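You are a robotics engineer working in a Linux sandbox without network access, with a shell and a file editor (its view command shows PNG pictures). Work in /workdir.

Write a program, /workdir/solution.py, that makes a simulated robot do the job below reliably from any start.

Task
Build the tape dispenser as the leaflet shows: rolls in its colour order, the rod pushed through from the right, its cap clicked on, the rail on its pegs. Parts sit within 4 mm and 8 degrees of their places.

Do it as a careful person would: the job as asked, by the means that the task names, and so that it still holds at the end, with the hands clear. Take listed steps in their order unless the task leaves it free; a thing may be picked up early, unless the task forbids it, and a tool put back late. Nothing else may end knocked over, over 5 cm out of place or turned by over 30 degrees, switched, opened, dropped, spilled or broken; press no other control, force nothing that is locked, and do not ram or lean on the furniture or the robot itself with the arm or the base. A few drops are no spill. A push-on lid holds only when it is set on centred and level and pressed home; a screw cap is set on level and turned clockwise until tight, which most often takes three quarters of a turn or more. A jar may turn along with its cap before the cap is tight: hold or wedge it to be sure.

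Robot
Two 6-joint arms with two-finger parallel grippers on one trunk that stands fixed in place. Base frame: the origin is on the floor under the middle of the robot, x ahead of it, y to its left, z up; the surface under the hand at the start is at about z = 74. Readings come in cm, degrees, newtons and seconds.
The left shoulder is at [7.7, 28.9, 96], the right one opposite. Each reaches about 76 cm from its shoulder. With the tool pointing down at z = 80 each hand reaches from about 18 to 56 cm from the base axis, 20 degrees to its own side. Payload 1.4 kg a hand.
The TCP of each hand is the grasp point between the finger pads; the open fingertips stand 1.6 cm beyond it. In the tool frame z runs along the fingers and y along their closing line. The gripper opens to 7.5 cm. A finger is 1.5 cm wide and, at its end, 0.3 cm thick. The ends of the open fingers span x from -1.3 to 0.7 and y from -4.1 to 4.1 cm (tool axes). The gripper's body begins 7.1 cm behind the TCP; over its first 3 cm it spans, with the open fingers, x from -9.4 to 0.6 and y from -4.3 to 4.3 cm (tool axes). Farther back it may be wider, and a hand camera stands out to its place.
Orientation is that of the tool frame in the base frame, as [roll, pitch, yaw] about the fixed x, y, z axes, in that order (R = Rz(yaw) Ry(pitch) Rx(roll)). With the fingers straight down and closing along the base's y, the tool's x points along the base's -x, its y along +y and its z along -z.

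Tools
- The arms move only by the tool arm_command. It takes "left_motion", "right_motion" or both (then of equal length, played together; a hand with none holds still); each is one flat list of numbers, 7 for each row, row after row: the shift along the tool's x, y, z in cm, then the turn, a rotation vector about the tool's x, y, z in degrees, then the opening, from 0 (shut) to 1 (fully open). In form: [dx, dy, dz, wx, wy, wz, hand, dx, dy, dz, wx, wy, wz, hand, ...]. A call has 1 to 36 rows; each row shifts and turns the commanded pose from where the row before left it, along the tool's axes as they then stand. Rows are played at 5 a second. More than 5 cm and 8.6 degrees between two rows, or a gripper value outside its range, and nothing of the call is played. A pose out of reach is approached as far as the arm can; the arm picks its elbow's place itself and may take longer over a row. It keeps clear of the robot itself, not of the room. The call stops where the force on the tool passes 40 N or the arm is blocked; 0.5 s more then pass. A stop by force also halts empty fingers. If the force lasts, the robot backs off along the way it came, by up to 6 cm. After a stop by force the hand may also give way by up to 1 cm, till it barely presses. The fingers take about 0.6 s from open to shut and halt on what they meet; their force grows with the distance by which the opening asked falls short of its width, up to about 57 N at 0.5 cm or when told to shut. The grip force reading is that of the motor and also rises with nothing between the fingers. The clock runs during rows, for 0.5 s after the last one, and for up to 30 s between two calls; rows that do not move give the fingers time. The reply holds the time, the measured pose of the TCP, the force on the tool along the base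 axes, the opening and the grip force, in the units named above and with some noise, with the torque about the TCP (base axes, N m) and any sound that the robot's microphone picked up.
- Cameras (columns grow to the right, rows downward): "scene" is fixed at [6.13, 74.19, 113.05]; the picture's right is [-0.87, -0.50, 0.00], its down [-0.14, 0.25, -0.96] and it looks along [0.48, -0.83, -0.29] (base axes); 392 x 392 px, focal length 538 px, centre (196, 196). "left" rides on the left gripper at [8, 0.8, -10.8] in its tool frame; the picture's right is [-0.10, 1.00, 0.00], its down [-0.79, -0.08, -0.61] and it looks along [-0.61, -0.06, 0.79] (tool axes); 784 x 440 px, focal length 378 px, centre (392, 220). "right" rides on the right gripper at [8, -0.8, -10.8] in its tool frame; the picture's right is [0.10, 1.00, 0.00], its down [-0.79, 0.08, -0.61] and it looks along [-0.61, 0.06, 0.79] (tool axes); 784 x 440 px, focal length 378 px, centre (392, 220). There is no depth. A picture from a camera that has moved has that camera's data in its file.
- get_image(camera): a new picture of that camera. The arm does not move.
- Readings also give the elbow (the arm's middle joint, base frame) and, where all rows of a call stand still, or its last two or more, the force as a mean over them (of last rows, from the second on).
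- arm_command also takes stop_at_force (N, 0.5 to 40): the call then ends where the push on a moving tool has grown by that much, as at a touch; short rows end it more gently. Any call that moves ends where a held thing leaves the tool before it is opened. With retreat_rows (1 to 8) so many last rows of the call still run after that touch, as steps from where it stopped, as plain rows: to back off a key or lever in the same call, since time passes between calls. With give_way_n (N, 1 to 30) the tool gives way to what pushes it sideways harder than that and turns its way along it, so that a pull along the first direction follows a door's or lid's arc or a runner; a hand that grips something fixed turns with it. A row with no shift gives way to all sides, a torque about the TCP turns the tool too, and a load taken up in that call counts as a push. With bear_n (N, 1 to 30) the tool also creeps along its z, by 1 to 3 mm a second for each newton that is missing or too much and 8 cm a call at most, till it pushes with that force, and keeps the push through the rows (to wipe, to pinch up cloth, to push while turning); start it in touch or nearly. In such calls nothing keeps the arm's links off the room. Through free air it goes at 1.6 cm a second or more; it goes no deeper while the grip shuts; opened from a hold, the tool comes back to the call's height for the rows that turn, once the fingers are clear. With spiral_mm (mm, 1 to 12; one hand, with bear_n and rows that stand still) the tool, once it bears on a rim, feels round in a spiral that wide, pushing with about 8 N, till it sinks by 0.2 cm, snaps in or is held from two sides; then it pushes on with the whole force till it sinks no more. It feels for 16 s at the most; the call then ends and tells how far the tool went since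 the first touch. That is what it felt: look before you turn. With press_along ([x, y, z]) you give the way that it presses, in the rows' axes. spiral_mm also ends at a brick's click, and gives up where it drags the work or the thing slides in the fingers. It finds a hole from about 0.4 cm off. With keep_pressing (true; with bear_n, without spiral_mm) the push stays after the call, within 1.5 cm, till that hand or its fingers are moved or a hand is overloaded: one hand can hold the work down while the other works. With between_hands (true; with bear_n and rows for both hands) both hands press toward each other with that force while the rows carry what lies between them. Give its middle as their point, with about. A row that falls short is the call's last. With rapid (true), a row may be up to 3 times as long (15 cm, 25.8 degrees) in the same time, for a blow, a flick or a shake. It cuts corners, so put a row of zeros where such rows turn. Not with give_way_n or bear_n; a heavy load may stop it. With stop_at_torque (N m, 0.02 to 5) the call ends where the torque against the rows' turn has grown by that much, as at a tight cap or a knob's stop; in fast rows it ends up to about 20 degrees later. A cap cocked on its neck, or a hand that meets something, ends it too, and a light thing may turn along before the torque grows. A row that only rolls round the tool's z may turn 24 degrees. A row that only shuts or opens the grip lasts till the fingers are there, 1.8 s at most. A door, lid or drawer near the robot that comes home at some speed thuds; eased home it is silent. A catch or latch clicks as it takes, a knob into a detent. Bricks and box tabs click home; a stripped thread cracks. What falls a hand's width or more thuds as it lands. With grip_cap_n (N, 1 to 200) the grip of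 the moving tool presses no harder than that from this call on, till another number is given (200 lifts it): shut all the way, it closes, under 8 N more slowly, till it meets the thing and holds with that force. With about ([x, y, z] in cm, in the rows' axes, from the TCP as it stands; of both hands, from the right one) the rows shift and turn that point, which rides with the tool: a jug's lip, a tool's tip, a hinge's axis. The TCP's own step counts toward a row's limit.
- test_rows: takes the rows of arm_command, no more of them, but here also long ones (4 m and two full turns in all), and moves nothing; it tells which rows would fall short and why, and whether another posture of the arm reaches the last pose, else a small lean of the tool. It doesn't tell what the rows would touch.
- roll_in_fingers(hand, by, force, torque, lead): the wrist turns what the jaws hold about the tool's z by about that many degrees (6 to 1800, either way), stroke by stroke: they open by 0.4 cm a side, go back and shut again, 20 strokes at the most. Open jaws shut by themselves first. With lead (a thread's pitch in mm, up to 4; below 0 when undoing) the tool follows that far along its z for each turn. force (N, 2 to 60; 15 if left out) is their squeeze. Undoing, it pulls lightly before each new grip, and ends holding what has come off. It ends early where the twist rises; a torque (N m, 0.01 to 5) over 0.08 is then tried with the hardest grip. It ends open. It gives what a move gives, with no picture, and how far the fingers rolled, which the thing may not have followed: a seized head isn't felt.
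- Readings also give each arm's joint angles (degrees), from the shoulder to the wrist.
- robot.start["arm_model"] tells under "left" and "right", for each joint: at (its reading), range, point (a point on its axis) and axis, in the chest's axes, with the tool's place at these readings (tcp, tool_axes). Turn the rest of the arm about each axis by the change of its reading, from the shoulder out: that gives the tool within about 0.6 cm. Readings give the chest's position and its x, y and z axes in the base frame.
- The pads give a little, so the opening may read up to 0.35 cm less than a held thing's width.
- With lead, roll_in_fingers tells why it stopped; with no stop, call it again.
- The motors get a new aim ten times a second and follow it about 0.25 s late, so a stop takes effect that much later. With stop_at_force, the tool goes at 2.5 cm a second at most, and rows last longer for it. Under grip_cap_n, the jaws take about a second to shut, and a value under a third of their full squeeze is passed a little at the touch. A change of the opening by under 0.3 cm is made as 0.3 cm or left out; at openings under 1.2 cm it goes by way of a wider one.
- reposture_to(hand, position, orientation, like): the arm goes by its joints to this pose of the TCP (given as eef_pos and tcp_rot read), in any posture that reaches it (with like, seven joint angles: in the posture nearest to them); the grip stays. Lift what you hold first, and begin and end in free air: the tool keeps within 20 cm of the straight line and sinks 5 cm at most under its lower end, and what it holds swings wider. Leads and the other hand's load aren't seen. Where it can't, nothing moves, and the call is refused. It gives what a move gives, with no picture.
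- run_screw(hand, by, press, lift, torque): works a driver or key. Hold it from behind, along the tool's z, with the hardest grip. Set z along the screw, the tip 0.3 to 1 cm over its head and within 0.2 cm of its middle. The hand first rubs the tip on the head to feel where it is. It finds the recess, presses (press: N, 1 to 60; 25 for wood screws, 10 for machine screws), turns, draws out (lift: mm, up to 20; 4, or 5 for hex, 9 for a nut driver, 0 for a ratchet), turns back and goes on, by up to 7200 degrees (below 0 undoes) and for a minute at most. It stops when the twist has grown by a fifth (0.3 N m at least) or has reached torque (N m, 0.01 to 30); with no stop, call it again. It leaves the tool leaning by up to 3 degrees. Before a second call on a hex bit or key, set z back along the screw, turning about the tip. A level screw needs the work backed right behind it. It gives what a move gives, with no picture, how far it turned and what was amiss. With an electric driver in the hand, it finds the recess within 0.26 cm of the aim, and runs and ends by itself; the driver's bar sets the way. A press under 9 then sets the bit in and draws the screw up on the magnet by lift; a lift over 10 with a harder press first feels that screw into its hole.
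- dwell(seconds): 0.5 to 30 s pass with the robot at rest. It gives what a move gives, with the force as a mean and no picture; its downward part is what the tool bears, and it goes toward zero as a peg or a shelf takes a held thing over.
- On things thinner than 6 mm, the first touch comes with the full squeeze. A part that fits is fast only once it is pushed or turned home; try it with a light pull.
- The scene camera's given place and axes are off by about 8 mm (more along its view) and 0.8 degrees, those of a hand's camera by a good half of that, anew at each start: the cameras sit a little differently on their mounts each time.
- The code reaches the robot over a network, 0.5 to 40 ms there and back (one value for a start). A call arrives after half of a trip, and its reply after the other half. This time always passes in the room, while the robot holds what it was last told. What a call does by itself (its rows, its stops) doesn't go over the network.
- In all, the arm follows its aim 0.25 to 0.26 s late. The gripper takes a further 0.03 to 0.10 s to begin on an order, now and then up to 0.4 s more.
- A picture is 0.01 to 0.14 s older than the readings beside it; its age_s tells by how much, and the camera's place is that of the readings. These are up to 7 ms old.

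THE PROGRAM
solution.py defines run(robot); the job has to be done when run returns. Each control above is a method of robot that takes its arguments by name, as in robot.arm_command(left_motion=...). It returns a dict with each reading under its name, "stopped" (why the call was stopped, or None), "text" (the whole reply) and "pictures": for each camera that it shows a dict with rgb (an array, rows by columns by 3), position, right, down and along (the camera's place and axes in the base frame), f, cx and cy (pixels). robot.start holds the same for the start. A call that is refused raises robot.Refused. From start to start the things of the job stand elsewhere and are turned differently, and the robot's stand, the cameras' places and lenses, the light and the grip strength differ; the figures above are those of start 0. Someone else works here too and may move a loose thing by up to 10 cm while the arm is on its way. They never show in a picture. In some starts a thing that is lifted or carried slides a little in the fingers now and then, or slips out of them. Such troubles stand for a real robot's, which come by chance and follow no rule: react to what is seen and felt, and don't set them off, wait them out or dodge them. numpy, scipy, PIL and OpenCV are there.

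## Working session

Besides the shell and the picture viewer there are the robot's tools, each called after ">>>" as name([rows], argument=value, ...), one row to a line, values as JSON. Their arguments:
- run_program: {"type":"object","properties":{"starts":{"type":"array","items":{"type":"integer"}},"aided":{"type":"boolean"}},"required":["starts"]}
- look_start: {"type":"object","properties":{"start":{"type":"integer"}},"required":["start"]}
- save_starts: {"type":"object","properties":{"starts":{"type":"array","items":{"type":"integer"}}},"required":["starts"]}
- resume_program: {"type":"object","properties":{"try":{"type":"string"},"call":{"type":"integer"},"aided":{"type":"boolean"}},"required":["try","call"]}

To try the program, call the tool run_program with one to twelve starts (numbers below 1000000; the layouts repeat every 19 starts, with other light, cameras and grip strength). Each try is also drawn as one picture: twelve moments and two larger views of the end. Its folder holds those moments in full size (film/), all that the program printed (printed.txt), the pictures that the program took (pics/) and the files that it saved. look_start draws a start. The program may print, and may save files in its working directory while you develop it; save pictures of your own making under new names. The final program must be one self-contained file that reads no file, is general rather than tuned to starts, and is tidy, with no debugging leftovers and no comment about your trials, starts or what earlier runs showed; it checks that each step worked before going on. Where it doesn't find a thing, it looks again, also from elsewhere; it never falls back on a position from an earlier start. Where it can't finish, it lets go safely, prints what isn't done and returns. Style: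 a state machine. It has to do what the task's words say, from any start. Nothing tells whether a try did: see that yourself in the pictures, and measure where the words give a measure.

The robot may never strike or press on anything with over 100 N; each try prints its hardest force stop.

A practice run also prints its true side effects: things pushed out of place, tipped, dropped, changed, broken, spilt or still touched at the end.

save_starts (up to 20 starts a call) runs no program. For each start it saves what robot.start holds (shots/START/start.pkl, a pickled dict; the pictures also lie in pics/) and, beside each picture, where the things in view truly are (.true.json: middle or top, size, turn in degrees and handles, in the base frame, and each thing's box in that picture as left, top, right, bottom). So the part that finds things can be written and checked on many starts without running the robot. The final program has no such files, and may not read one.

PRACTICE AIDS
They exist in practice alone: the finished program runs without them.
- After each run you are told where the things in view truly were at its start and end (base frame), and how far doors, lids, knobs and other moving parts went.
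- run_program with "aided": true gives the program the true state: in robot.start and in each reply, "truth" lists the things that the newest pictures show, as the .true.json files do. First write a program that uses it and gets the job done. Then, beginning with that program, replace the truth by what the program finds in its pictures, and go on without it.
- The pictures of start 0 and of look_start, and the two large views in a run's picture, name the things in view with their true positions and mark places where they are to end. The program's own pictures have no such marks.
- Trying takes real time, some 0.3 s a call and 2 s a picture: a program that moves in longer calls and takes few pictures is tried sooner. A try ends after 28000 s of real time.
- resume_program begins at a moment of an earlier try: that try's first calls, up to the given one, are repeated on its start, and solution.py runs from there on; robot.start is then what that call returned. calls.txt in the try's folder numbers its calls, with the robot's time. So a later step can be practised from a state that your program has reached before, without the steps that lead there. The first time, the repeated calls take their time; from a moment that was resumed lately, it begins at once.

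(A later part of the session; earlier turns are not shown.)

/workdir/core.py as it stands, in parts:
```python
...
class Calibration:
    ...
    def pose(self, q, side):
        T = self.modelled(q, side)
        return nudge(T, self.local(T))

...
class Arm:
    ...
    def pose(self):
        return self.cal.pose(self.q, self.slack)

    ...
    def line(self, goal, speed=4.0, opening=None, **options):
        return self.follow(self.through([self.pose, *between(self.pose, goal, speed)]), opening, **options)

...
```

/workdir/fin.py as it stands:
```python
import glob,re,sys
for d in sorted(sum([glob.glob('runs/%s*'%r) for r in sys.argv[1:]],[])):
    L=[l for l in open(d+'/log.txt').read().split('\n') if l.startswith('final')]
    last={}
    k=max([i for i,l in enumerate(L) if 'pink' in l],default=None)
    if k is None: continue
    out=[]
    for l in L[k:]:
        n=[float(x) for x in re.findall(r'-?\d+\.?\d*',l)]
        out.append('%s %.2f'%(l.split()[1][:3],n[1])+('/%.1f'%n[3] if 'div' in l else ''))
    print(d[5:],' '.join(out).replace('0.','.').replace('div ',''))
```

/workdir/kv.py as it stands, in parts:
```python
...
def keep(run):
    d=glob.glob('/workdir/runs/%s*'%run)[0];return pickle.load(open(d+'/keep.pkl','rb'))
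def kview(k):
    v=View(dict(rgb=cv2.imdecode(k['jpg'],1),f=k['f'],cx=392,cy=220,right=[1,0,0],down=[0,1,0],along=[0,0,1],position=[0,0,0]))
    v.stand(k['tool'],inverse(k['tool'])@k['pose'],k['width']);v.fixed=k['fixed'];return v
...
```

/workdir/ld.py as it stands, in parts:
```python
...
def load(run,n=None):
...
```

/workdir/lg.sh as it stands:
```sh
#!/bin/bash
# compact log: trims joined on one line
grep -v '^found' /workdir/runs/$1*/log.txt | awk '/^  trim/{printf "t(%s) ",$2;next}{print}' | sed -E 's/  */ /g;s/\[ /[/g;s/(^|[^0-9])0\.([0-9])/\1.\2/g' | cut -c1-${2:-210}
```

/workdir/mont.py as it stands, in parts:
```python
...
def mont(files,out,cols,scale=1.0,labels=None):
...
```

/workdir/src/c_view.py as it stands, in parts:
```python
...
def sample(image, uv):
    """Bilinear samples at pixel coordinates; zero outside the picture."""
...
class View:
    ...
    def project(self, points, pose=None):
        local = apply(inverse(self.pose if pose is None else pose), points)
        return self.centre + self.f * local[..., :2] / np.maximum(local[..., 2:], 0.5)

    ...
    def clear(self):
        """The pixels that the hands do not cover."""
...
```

>>> run_program(starts=[58,59,60,61,63,64,70,71])

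```text
start 58: the program ran to its end; ended at 989 s after 593 calls; force stops 0; side effects: none; picture: runs/061_start58/film.png
truly, at the start (base frame, cm): dispenser base middle [38.3, -3.0, 76.8], turned 150.0 degrees; divider middle [40.3, 35.0, 78.5], turned -91.0 degrees; divider middle [40.3, 31.0, 78.5], turned -91.0 degrees; divider middle [40.2, 27.0, 78.5], turned -91.0 degrees; divider middle [40.2, 23.0, 78.5], turned -91.0 degrees; divider middle [40.1, 19.0, 78.5], turned -91.0 degrees; divider middle [40.1, 15.0, 78.5], turned -91.0 degrees; washi tape middle [25.9, -30.5, 77.2], turned 178.0 degrees; washi tape middle [25.8, -41.7, 77.2], turned 178.0 degrees; washi tape middle [26.1, -19.3, 77.2], turned 178.0 degrees; washi tape middle [25.9, -36.1, 77.2], turned 178.0 degrees; washi tape middle [26.0, -24.9, 77.2], turned 178.0 degrees; dispenser rod middle [43.9, -30.3, 76.2], turned -95.0 degrees; front rail middle [23.3, -1.8, 76.3], turned -91.0 degrees; end cap middle [27.1, 19.2, 76.2], turned -91.0 degrees; blue project board middle [31.8, -3.4, 75.1], turned -91.0 degrees
truly, at the end (base frame, cm): dispenser base middle [33.6, 2.2, 76.8], turned -95.0 degrees; divider middle [35.5, 10.5, 80.0], turned 85.0 degrees; divider middle [35.2, 7.2, 80.0], turned -95.0 degrees; divider middle [35.0, 3.8, 80.0], turned -95.0 degrees; divider middle [34.7, 0.4, 80.0], turned -95.0 degrees; divider middle [34.4, -3.0, 80.0], turned -95.0 degrees; divider middle [34.1, -6.4, 80.0], turned -95.0 degrees; washi tape middle [35.3, 8.7, 79.8], turned -5.0 degrees; washi tape middle [35.1, 5.6, 79.8], turned -5.0 degrees; washi tape middle [34.8, 2.3, 79.8], turned -5.0 degrees; washi tape middle [34.5, -1.1, 79.8], turned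 -5.0 degrees; washi tape middle [34.2, -4.5, 79.8], turned -5.0 degrees; dispenser rod middle [34.9, 1.7, 79.8], turned -5.0 degrees; front rail middle [30.0, 2.5, 79.0], turned -95.0 degrees; end cap middle [35.8, 11.9, 79.8], turned -5.0 degrees; blue project board middle [31.8, -3.2, 75.1], turned -91.0 degrees
The dispenser is built.

start 59: the program ran to its end; ended at 952 s after 417 calls; force stops 0; side effects: none; picture: runs/061_start59/film.png
truly, at the start (base frame, cm): dispenser base middle [42.5, 16.4, 76.8], turned -110.0 degrees; divider middle [40.0, 52.1, 78.5], turned -90.0 degrees; divider middle [40.0, 48.1, 78.5], turned -90.0 degrees; divider middle [40.0, 44.1, 78.5], turned -90.0 degrees; divider middle [40.0, 40.1, 78.5], turned -90.0 degrees; divider middle [40.0, 36.1, 78.5], turned -90.0 degrees; divider middle [40.0, 32.1, 78.5], turned -90.0 degrees; washi tape middle [26.4, -13.6, 77.2], turned -180.0 degrees; washi tape middle [26.4, -24.8, 77.2], turned -180.0 degrees; washi tape middle [26.4, -2.4, 77.2], turned -180.0 degrees; washi tape middle [26.4, -19.2, 77.2], turned -180.0 degrees; washi tape middle [26.4, -8.0, 77.2], turned -180.0 degrees; dispenser rod middle [44.4, -13.2, 76.2], turned -98.0 degrees; front rail middle [26.1, 11.8, 76.3], turned 60.0 degrees; end cap middle [27.0, 36.1, 76.2], turned -90.0 degrees; blue project board middle [32.0, 13.6, 75.1], turned -90.0 degrees
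truly, at the end (base frame, cm): dispenser base middle [36.7, 2.8, 76.8], turned -94.0 degrees; divider middle [38.5, 11.2, 80.0], turned 86.0 degrees; divider middle [38.2, 7.7, 80.0], turned 86.0 degrees; divider middle [38.0, 4.7, 80.0], turned 86.0 degrees; divider middle [37.7, 0.7, 80.0], turned 86.0 degrees; divider middle [37.4, -2.7, 80.0], turned 86.0 degrees; divider middle [37.3, -6.1, 80.0], turned 86.0 degrees; washi tape middle [26.4, -13.6, 77.2], turned 178.0 degrees; washi tape middle [52.0, 5.1, 76.2], turned -5.0 degrees; washi tape middle [37.9, 2.7, 79.8], turned -4.0 degrees; washi tape middle [37.6, -1.0, 79.8], turned -4.0 degrees; washi tape middle [37.3, -4.4, 79.8], turned -2.0 degrees; dispenser rod middle [44.4, -13.2, 76.2], turned -63.0 degrees; front rail middle [26.1, 11.8, 76.3], turned 60.0 degrees; end cap middle [27.0, 36.1, 76.2], turned -90.0 degrees; folded teal t-shirt middle [49.5, -48.2, 77.1], turned -89.0 degrees
place_base: the base is not in the fingers
set_roll: the right arm was stopped on its way: stopped in row 23 (right hand): the held thing left the tool; the commanded pose is now the measured one
survey: the yellow roll is not to be seen
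survey: the yellow roll is not to be seen
survey: the yellow roll is not to be seen
survey: the yellow roll is not to be seen
Not done: the pink roll is not built in; the yellow roll is not built in; the rod is not built in; the cap is not built in; the rail is not built in; the rod is not home; the cap is not clicked on.

start 60: the program ran to its end; ended at 1004 s after 609 calls; force stops 0; side effects: none; picture: runs/061_start60/film.png
truly, at the start (base frame, cm): dispenser base middle [36.9, -11.3, 76.8], turned -90.0 degrees; divider middle [41.7, 36.0, 78.5], turned -90.0 degrees; divider middle [41.6, 32.0, 78.5], turned -90.0 degrees; divider middle [41.6, 28.0, 78.5], turned -90.0 degrees; divider middle [41.6, 24.0, 78.5], turned -90.0 degrees; divider middle [41.5, 20.0, 78.5], turned -90.0 degrees; divider middle [41.5, 16.0, 78.5], turned -90.0 degrees; washi tape middle [27.7, -29.6, 77.2], turned 175.0 degrees; washi tape middle [27.6, -40.8, 77.2], turned 175.0 degrees; washi tape middle [27.8, -18.4, 77.2], turned 175.0 degrees; washi tape middle [27.7, -35.2, 77.2], turned 175.0 degrees; washi tape middle [27.7, -24.0, 77.2], turned 175.0 degrees; dispenser rod middle [45.7, -29.3, 76.2], turned -92.0 degrees; front rail middle [24.0, 4.9, 76.3], turned -59.0 degrees; end cap middle [28.5, 20.1, 76.2], turned -90.0 degrees; blue project board middle [33.4, -2.5, 75.1], turned -90.0 degrees
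truly, at the end (base frame, cm): dispenser base middle [37.7, 2.9, 76.8], turned -96.0 degrees; divider middle [39.7, 11.2, 80.0], turned 84.0 degrees; divider middle [39.4, 7.8, 80.0], turned 84.0 degrees; divider middle [39.0, 4.5, 80.0], turned -96.0 degrees; divider middle [38.7, 1.1, 80.0], turned -96.0 degrees; divider middle [38.3, -2.4, 80.0], turned -96.0 degrees; divider middle [38.0, -5.7, 80.0], turned -96.0 degrees; washi tape middle [39.5, 9.5, 79.8], turned -6.0 degrees; washi tape middle [39.2, 6.1, 79.8], turned -6.0 degrees; washi tape middle [38.8, 2.9, 79.8], turned -6.0 degrees; washi tape middle [38.6, -0.5, 79.8], turned -6.0 degrees; washi tape middle [38.2, -3.9, 79.8], turned -6.0 degrees; dispenser rod middle [38.8, 2.3, 79.8], turned -6.0 degrees; front rail middle [34.0, 3.2, 79.0], turned -96.0 degrees; end cap middle [39.8, 12.5, 79.8], turned -6.0 degrees; folded teal t-shirt middle [49.6, -63.2, 77.1], turned -89.0 degrees
The dispenser is built.

start 61: the program ran to its end; ended at 1074 s after 629 calls; force stops 0; side effects: none; picture: runs/061_start61/film.png
truly, at the start (base frame, cm): dispenser base middle [53.1, 7.2, 76.8], turned 103.0 degrees; divider middle [49.4, 46.9, 78.5], turned -90.0 degrees; divider middle [49.4, 42.9, 78.5], turned -90.0 degrees; divider middle [49.5, 38.9, 78.5], turned -90.0 degrees; divider middle [49.5, 34.9, 78.5], turned -90.0 degrees; divider middle [49.5, 30.9, 78.5], turned -90.0 degrees; divider middle [49.6, 26.9, 78.5], turned -90.0 degrees; washi tape middle [36.4, -18.9, 77.2], turned 178.0 degrees; washi tape middle [36.5, -30.1, 77.2], turned 178.0 degrees; washi tape middle [36.4, -7.7, 77.2], turned 178.0 degrees; washi tape middle [36.5, -24.5, 77.2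], turned 178.0 degrees; washi tape middle [36.4, -13.3, 77.2], turned 178.0 degrees; dispenser rod middle [54.4, -18.3, 76.2], turned -98.0 degrees; front rail middle [35.0, 18.8, 76.3], turned -69.0 degrees; end cap middle [36.5, 30.8, 76.2], turned -90.0 degrees; blue project board middle [41.7, 8.3, 75.1], turned -90.0 degrees
truly, at the end (base frame, cm): dispenser base middle [28.2, 3.4, 76.8], turned -96.0 degrees; divider middle [30.2, 11.7, 80.0], turned 84.0 degrees; divider middle [29.9, 8.3, 80.0], turned 84.0 degrees; divider middle [29.6, 4.9, 80.0], turned 84.0 degrees; divider middle [29.2, 1.6, 80.0], turned 84.0 degrees; divider middle [28.9, -1.8, 80.0], turned -96.0 degrees; divider middle [28.6, -5.2, 80.0], turned -96.0 degrees; washi tape middle [30.0, 10.0, 79.8], turned -6.0 degrees; washi tape middle [29.7, 6.5, 79.8], turned -6.0 degrees; washi tape middle [29.4, 3.3, 79.8], turned -6.0 degrees; washi tape middle [29.1, 0.0, 79.8], turned -6.0 degrees; washi tape middle [28.7, -3.7, 79.8], turned 174.0 degrees; dispenser rod middle [29.3, 2.9, 79.8], turned 175.0 degrees; front rail middle [24.5, 3.7, 79.0], turned -96.0 degrees; end cap middle [30.3, 13.1, 79.8], turned 175.0 degrees; blue project board middle [41.7, 8.4, 75.1], turned -90.0 degrees
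Not done: the purple roll is not seen to sit in its place; the rod is not seen to sit in its place.

start 63: the program ran to its end; ended at 922 s after 539 calls; force stops 0; side effects: none; picture: runs/061_start63/film.png
truly, at the start (base frame, cm): dispenser base middle [37.6, 14.1, 76.8], turned -144.0 degrees; divider middle [41.4, 46.6, 78.5], turned -90.0 degrees; divider middle [41.3, 42.6, 78.5], turned -90.0 degrees; divider middle [41.3, 38.6, 78.5], turned -90.0 degrees; divider middle [41.3, 34.6, 78.5], turned -90.0 degrees; divider middle [41.2, 30.6, 78.5], turned -90.0 degrees; divider middle [41.2, 26.6, 78.5], turned -90.0 degrees; washi tape middle [27.3, -19.0, 77.2], turned -178.0 degrees; washi tape middle [27.2, -30.2, 77.2], turned -178.0 degrees; washi tape middle [27.4, -7.8, 77.2], turned -178.0 degrees; washi tape middle [27.3, -24.6, 77.2], turned -178.0 degrees; washi tape middle [27.4, -13.4, 77.2], turned -178.0 degrees; dispenser rod middle [45.3, -18.6, 76.2], turned -93.0 degrees; front rail middle [22.9, 21.2, 76.3], turned -99.0 degrees; end cap middle [28.2, 30.7, 76.2], turned -90.0 degrees; blue project board middle [33.0, 8.2, 75.1], turned -90.0 degrees
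truly, at the end (base frame, cm): dispenser base middle [38.2, 1.3, 76.8], turned -96.0 degrees; divider middle [40.4, 9.6, 80.0], turned 84.0 degrees; divider middle [40.0, 6.2, 80.0], turned 84.0 degrees; divider middle [39.6, 2.9, 80.0], turned 84.0 degrees; divider middle [39.3, -0.6, 80.0], turned 84.0 degrees; divider middle [38.9, -3.9, 80.0], turned -95.0 degrees; divider middle [38.6, -7.3, 80.0], turned -96.0 degrees; washi tape middle [40.1, 7.7, 79.8], turned -6.0 degrees; washi tape middle [39.8, 4.5, 79.8], turned -6.0 degrees; washi tape middle [39.5, 1.4, 79.8], turned -6.0 degrees; washi tape middle [39.1, -2.2, 79.8], turned -6.0 degrees; washi tape middle [38.8, -5.4, 79.8], turned -6.0 degrees; dispenser rod middle [39.5, 0.9, 79.8], turned -6.0 degrees; front rail middle [34.6, 1.6, 79.0], turned -96.0 degrees; end cap middle [40.6, 11.1, 79.8], turned -6.0 degrees; folded teal t-shirt middle [49.5, -53.2, 77.1], turned -89.0 degrees
The dispenser is built.

start 64: the program ran to its end; ended at 934 s after 571 calls; force stops 0; side effects: none; picture: runs/061_start64/film.png
truly, at the start (base frame, cm): dispenser base middle [38.0, -2.9, 76.8], turned -90.0 degrees; divider middle [40.5, 34.1, 78.5], turned -90.0 degrees; divider middle [40.5, 30.1, 78.5], turned -90.0 degrees; divider middle [40.5, 26.1, 78.5], turned -90.0 degrees; divider middle [40.6, 22.1, 78.5], turned -90.0 degrees; divider middle [40.6, 18.1, 78.5], turned -90.0 degrees; divider middle [40.6, 14.1, 78.5], turned -90.0 degrees; washi tape middle [27.4, -31.7, 77.2], turned -180.0 degrees; washi tape middle [27.4, -42.9, 77.2], turned -180.0 degrees; washi tape middle [27.3, -20.5, 77.2], turned -180.0 degrees; washi tape middle [27.4, -37.3, 77.2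], turned -180.0 degrees; washi tape middle [27.3, -26.1, 77.2], turned -180.0 degrees; dispenser rod middle [45.4, -31.1, 76.2], turned -91.0 degrees; front rail middle [29.2, -2.7, 76.3], turned 92.0 degrees; end cap middle [27.6, 18.0, 76.2], turned -90.0 degrees; blue project board middle [32.7, -4.5, 75.1], turned -90.0 degrees
truly, at the end (base frame, cm): dispenser base middle [30.5, 2.3, 76.8], turned -94.0 degrees; divider middle [32.3, 10.7, 80.0], turned 86.0 degrees; divider middle [32.0, 7.3, 80.0], turned -94.0 degrees; divider middle [31.8, 3.9, 80.0], turned -94.0 degrees; divider middle [31.6, 0.5, 80.0], turned -94.0 degrees; divider middle [31.4, -2.9, 80.0], turned -94.0 degrees; divider middle [31.1, -6.3, 80.0], turned -94.0 degrees; washi tape middle [32.1, 8.8, 79.8], turned -4.0 degrees; washi tape middle [31.9, 5.5, 79.8], turned -4.0 degrees; washi tape middle [31.7, 2.3, 79.8], turned 176.0 degrees; washi tape middle [31.5, -1.0, 79.8], turned -4.0 degrees; washi tape middle [31.2, -4.4, 79.8], turned 176.0 degrees; dispenser rod middle [31.7, 1.8, 79.8], turned 176.0 degrees; front rail middle [26.9, 2.5, 79.0], turned 86.0 degrees; end cap middle [32.4, 12.1, 79.8], turned 176.0 degrees; blue project board middle [32.7, -4.3, 75.1], turned -90.0 degrees
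The dispenser is built.

start 70: the program ran to its end; ended at 1145 s after 655 calls; force stops 0; side effects: none; picture: runs/061_start70/film.png
truly, at the start (base frame, cm): dispenser base middle [34.2, 10.3, 76.8], turned 125.0 degrees; divider middle [38.6, 48.8, 78.5], turned -90.0 degrees; divider middle [38.6, 44.8, 78.5], turned -90.0 degrees; divider middle [38.6, 40.8, 78.5], turned -90.0 degrees; divider middle [38.6, 36.8, 78.5], turned -90.0 degrees; divider middle [38.6, 32.8, 78.5], turned -90.0 degrees; divider middle [38.6, 28.8, 78.5], turned -90.0 degrees; washi tape middle [25.1, -16.9, 77.2], turned 179.0 degrees; washi tape middle [25.1, -28.1, 77.2], turned 179.0 degrees; washi tape middle [25.1, -5.7, 77.2], turned 179.0 degrees; washi tape middle [25.1, -22.5, 77.2], turned 179.0 degrees; washi tape middle [25.1, -11.3, 77.2], turned 179.0 degrees; dispenser rod middle [43.1, -16.4, 76.2], turned -92.0 degrees; front rail middle [22.1, 11.8, 76.3], turned -90.0 degrees; end cap middle [25.6, 32.8, 76.2], turned -90.0 degrees; blue project board middle [30.6, 10.3, 75.1], turned -90.0 degrees
truly, at the end (base frame, cm): dispenser base middle [35.9, 3.1, 76.8], turned -95.0 degrees; divider middle [37.7, 11.4, 80.0], turned 85.0 degrees; divider middle [37.5, 8.0, 80.0], turned 85.0 degrees; divider middle [37.2, 4.7, 80.0], turned 85.0 degrees; divider middle [37.0, 1.3, 80.0], turned 85.0 degrees; divider middle [36.7, -2.1, 80.0], turned -95.0 degrees; divider middle [36.4, -5.5, 80.0], turned -95.0 degrees; washi tape middle [37.6, 9.5, 79.8], turned -5.0 degrees; washi tape middle [37.3, 6.3, 79.8], turned -5.0 degrees; washi tape middle [37.1, 3.2, 79.8], turned -5.0 degrees; washi tape middle [36.8, -0.2,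 79.8], turned -5.0 degrees; washi tape middle [36.5, -3.6, 79.8], turned -5.0 degrees; dispenser rod middle [37.1, 2.6, 79.8], turned -5.0 degrees; front rail middle [32.3, 3.4, 79.0], turned -95.0 degrees; end cap middle [38.0, 12.8, 79.8], turned 175.0 degrees; folded teal t-shirt middle [49.5, -48.2, 77.1], turned -89.0 degrees
set_cap: the cap is not where it was
The dispenser is built.

start 71: the program ran to its end; ended at 997 s after 604 calls; force stops 0; side effects: none; picture: runs/061_start71/film.png
truly, at the start (base frame, cm): dispenser base middle [43.4, -3.4, 76.8], turned 103.0 degrees; divider middle [40.6, 30.2, 78.5], turned -90.0 degrees; divider middle [40.6, 26.2, 78.5], turned -90.0 degrees; divider middle [40.6, 22.2, 78.5], turned -90.0 degrees; divider middle [40.6, 18.2, 78.5], turned -90.0 degrees; divider middle [40.6, 14.2, 78.5], turned -90.0 degrees; divider middle [40.6, 10.2, 78.5], turned -90.0 degrees; washi tape middle [27.2, -35.6, 77.2], turned -178.0 degrees; washi tape middle [27.2, -46.8, 77.2], turned -178.0 degrees; washi tape middle [27.1, -24.4, 77.2], turned -178.0 degrees; washi tape middle [27.2, -41.2, 77.2], turned -178.0 degrees; washi tape middle [27.1, -30.0, 77.2], turned -178.0 degrees; dispenser rod middle [45.2, -35.0, 76.2], turned -98.0 degrees; front rail middle [24.5, -2.9, 76.3], turned 66.0 degrees; end cap middle [27.6, 14.1, 76.2], turned -90.0 degrees; blue project board middle [32.6, -8.4, 75.1], turned -90.0 degrees
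truly, at the end (base frame, cm): dispenser base middle [29.8, 0.3, 76.8], turned -95.0 degrees; divider middle [31.8, 8.7, 80.0], turned -95.0 degrees; divider middle [31.5, 5.3, 80.0], turned -95.0 degrees; divider middle [31.2, 1.8, 80.0], turned -95.0 degrees; divider middle [31.0, -1.5, 80.0], turned -95.0 degrees; divider middle [30.6, -4.9, 80.0], turned -95.0 degrees; divider middle [30.3, -8.2, 80.0], turned -95.0 degrees; washi tape middle [31.6, 6.8, 79.8], turned -5.0 degrees; washi tape middle [31.3, 3.5, 79.8], turned -5.0 degrees; washi tape middle [31.1, 0.3, 79.8], turned 175.0 degrees; washi tape middle [30.8, -3.2, 79.8], turned -5.0 degrees; washi tape middle [30.5, -6.4, 79.8], turned -5.0 degrees; dispenser rod middle [31.1, -0.1, 79.8], turned -5.0 degrees; front rail middle [26.3, 0.6, 79.0], turned 85.0 degrees; end cap middle [32.0, 10.1, 79.8], turned -5.0 degrees; blue project board middle [32.7, -8.3, 75.1], turned -90.0 degrees
aim_rod: the base is not where it was
The dispenser is built.
```

```bash
cd /workdir; python3 fin.py 061; ./lg.sh 061_start59 170 | grep -B9 -A1 -m2 'TROUBLE' | cut -c1-170; ./lg.sh 061_start61 150 | tail -34 | grep -E 'look|track|pur|rod|cap'
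```

```text
061_start58 pin .00 yel -.06 gre -.04 blu -.02 pur -.05 rod -.20 cap -.34 -.11/1.5 -.11/1.3 -.18/2.0 -.12/1.8 -.17/1.7 -.11/1.8 rai -.16
061_start60 pin -.21 yel -.16 gre .01 blu .02 pur .05 rod -.21 cap -.25 -.09/1.0 -.08/.9 -.11/1.1 -.10/1.0 -.08/1.3 -.07/1.0 rai -.12
061_start61 pin .07 yel .03 gre .04 blu -.04 pur -.25 rod .17 cap .16 .31/-5.2 .09/-.9 .29/-5.1 .09/-1.1 .07/-.9 .04/-.8 rai .05
061_start63 pin -.28 yel -.06 gre .20 blu .01 pur .19 rod .01 cap -.04 .01/-.1 .00/.0 -.01/.0 .01/.2 -.06/.7 -.03/.3 rai -.05
061_start64 pin -.00 yel -.29 gre -.02 blu .02 pur .00 rod -.21 cap -.27 -.10/1.1 -.10/1.4 -.09/1.2 -.16/1.6 -.13/1.1 -.17/1.7 rai -.10
061_start70 pin -.34 yel -.17 gre .12 blu .08 pur .08 rod -.13 cap -.19 -.06/.6 -.04/.4 -.08/.6 -.04/.5 -.06/.9 -.11/1.0 rai -.05
061_start71 pin -.26 yel -.24 gre .05 blu -.08 pur .06 rod -.06 cap -.09 -.08/.7 -.12/.8 -.08/.7 -.09/.8 -.06/.8 -.01/.1 rai -.04
lifted 4.54 [-.3 -.11 -.24 -.46 .9 .31] [1.8, -2.0, -8.3]
STOP stopped in row 16 (left hand): the held thing left the tool; the commanded pose is now the measured one time: 114.8
left_eef_pos: [38.13, 1.11, 82.85]
left_tcp_rot: [176.3, 2.6, 84.0]
left_wrist_force: [-.4, -.1, .7]
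left_ft_torque: [-.01, -.01, .0]
left_gripper_width: .0
left_grip_force: 40.0
le
TROUBLE place_base the base is not in the fingers
== recover call 40 t 114.80
--
lifted 2.48 [.17 -.04 .1 .26 -.75 -.35] [1.5, -.6, .0]
STOP stopped in row 23 (right hand): the held thing left the tool; the commanded pose is now the measured one time: 576.7
left_eef_pos: [28.5, 36.84, 96.11]
left_tcp_rot: [177.6, 2.1, 149.8]
left_wrist_force: [1.0, 1.1, -.3]
left_ft_torque: [-.01, -.02, -.01]
left_gripper_width: 7.06
left_grip_force: .0

TROUBLE set_roll the right arm was stopped on its way: stopped in row 23 (right hand): the held thing left the tool; the commanded pose is now the measured one
== recover call 255 t 576.70
look 132 left True [-.04 -.06 -.01] 1056.80
track [.03 .04 .79] .42 76 -5.3/.68 -.9/.98 -5.1/.84 -1.0/.89 -.8/.58 -.8/.57
final purple roll [.31 -.4 .22 -.33 .04 1.28] .62 53
final rod [.07 .18 -0. -.03 .01 .18] .28 29
final cap [-.22 .15 -.09 -.2 .03 .11] 1.00 46
look 133 right True [-.12 -.1 -.09] 1068.10
track [-.03 .05 .57] .25 71 -5.3/.70 -.9/.99 -5.2/.75 -1.1/.92 -.9/.81 -.8/.72
final purple roll [.37 -.25 .18 -.97 .13 .82] .64 67
final rod [.06 .17 -0. .03 -0. .13] .34 29
final cap [-.21 .16 -.09 -.35 .05 .12] 1.00 43
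```

View /workdir/runs/061_start59/film.png

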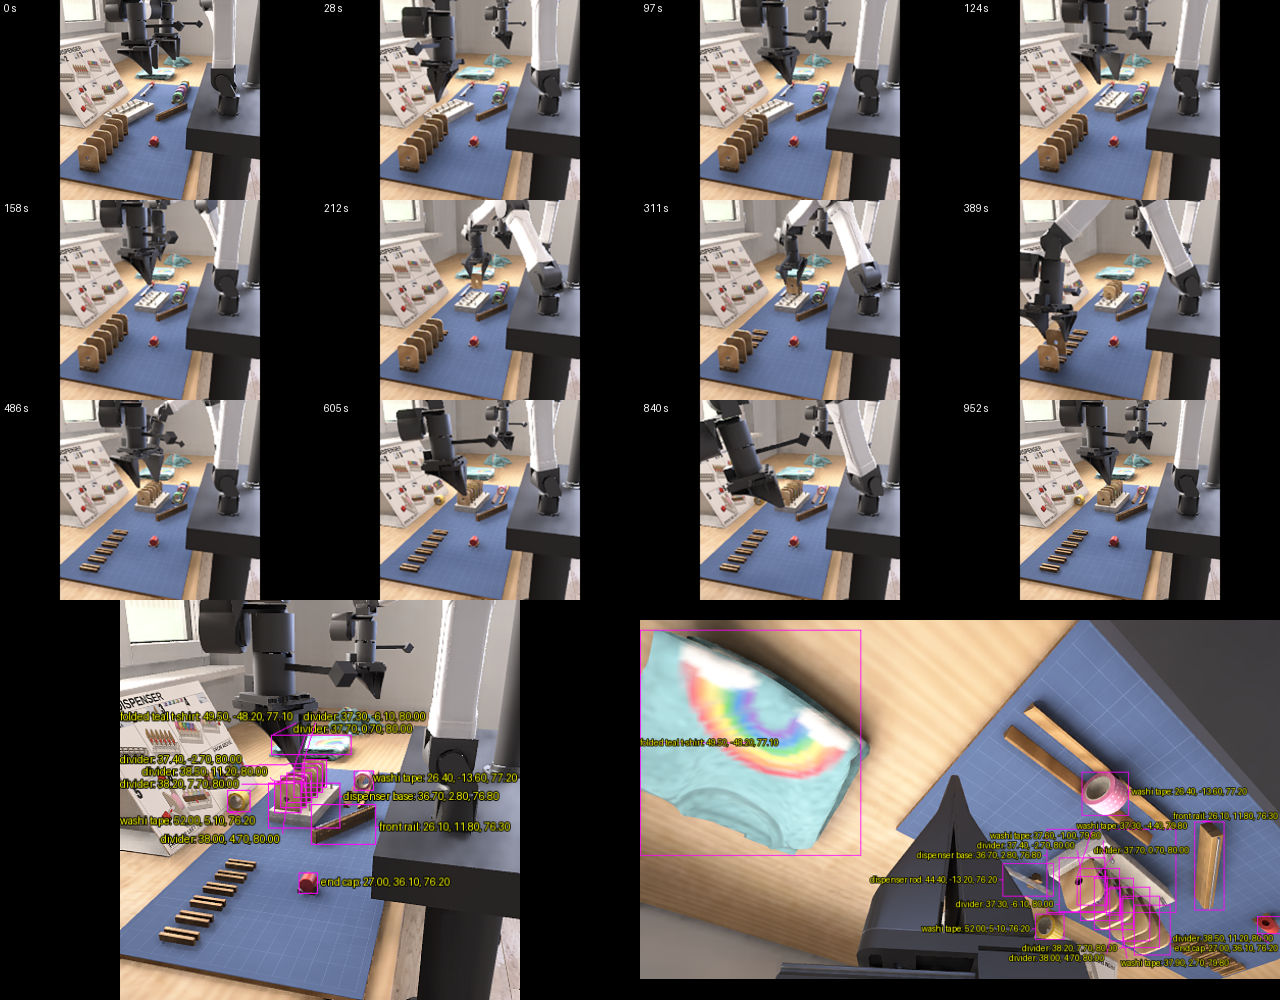

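```bash
cd /workdir && grep -n 'BOARD\b' src/c_view.py | head -5 && cat > t64.py <<'EOF'
import sys,glob
from kv import *
ims=[];lab=[]
S=6
for r in sys.argv[1:]:
    d=glob.glob('runs/%s*'%r)[0];K=pickle.load(open(d+'/keep.pkl','rb'))
    xs=np.arange(34,-30,-1/S);ys=np.arange(62,-62,-1/S)
    P=np.stack(np.meshgrid(xs,ys,[-0.8],indexing='ij'),-1).reshape(-1,3)
    best=np.zeros(len(P));out=np.zeros((len(P),3))
    for k in K[:13]:
        v=kview(k);uv=v.project(P);eye=v.pose[:3,3]
        w=sample(v.clear(),uv)*((P-eye)@v.pose[:3,2]>3)/np.linalg.norm(P-eye,axis=1)
        c=sample(v.raw.astype(np.float32),uv);m=w>best;out[m]=c[m];best[m]=w[m]
    im=out.reshape(len(xs),len(ys),3).astype(np.uint8).copy()
    for x in (18,20,22,24,-18,-20,-22): cv2.line(im,(0,int((34-x)*S)),(60,int((34-x)*S)),(255,0,0),1);cv2.line(im,(330,int((34-x)*S)),(360,int((34-x)*S)),(255,0,0),1)
    ims.append(Image.fromarray(im));lab.append(r)
mont(ims,'v/a.png',2,1,lab)
EOF
python3 t64.py 061_start59 061_start61 061_start71 060_start38
```

```text
4:BOARD = np.array([17.0, 43.0])
233:                    best, cells[k] = length, int(round(sign * (BOARD[k] - rim) / GRID))
```

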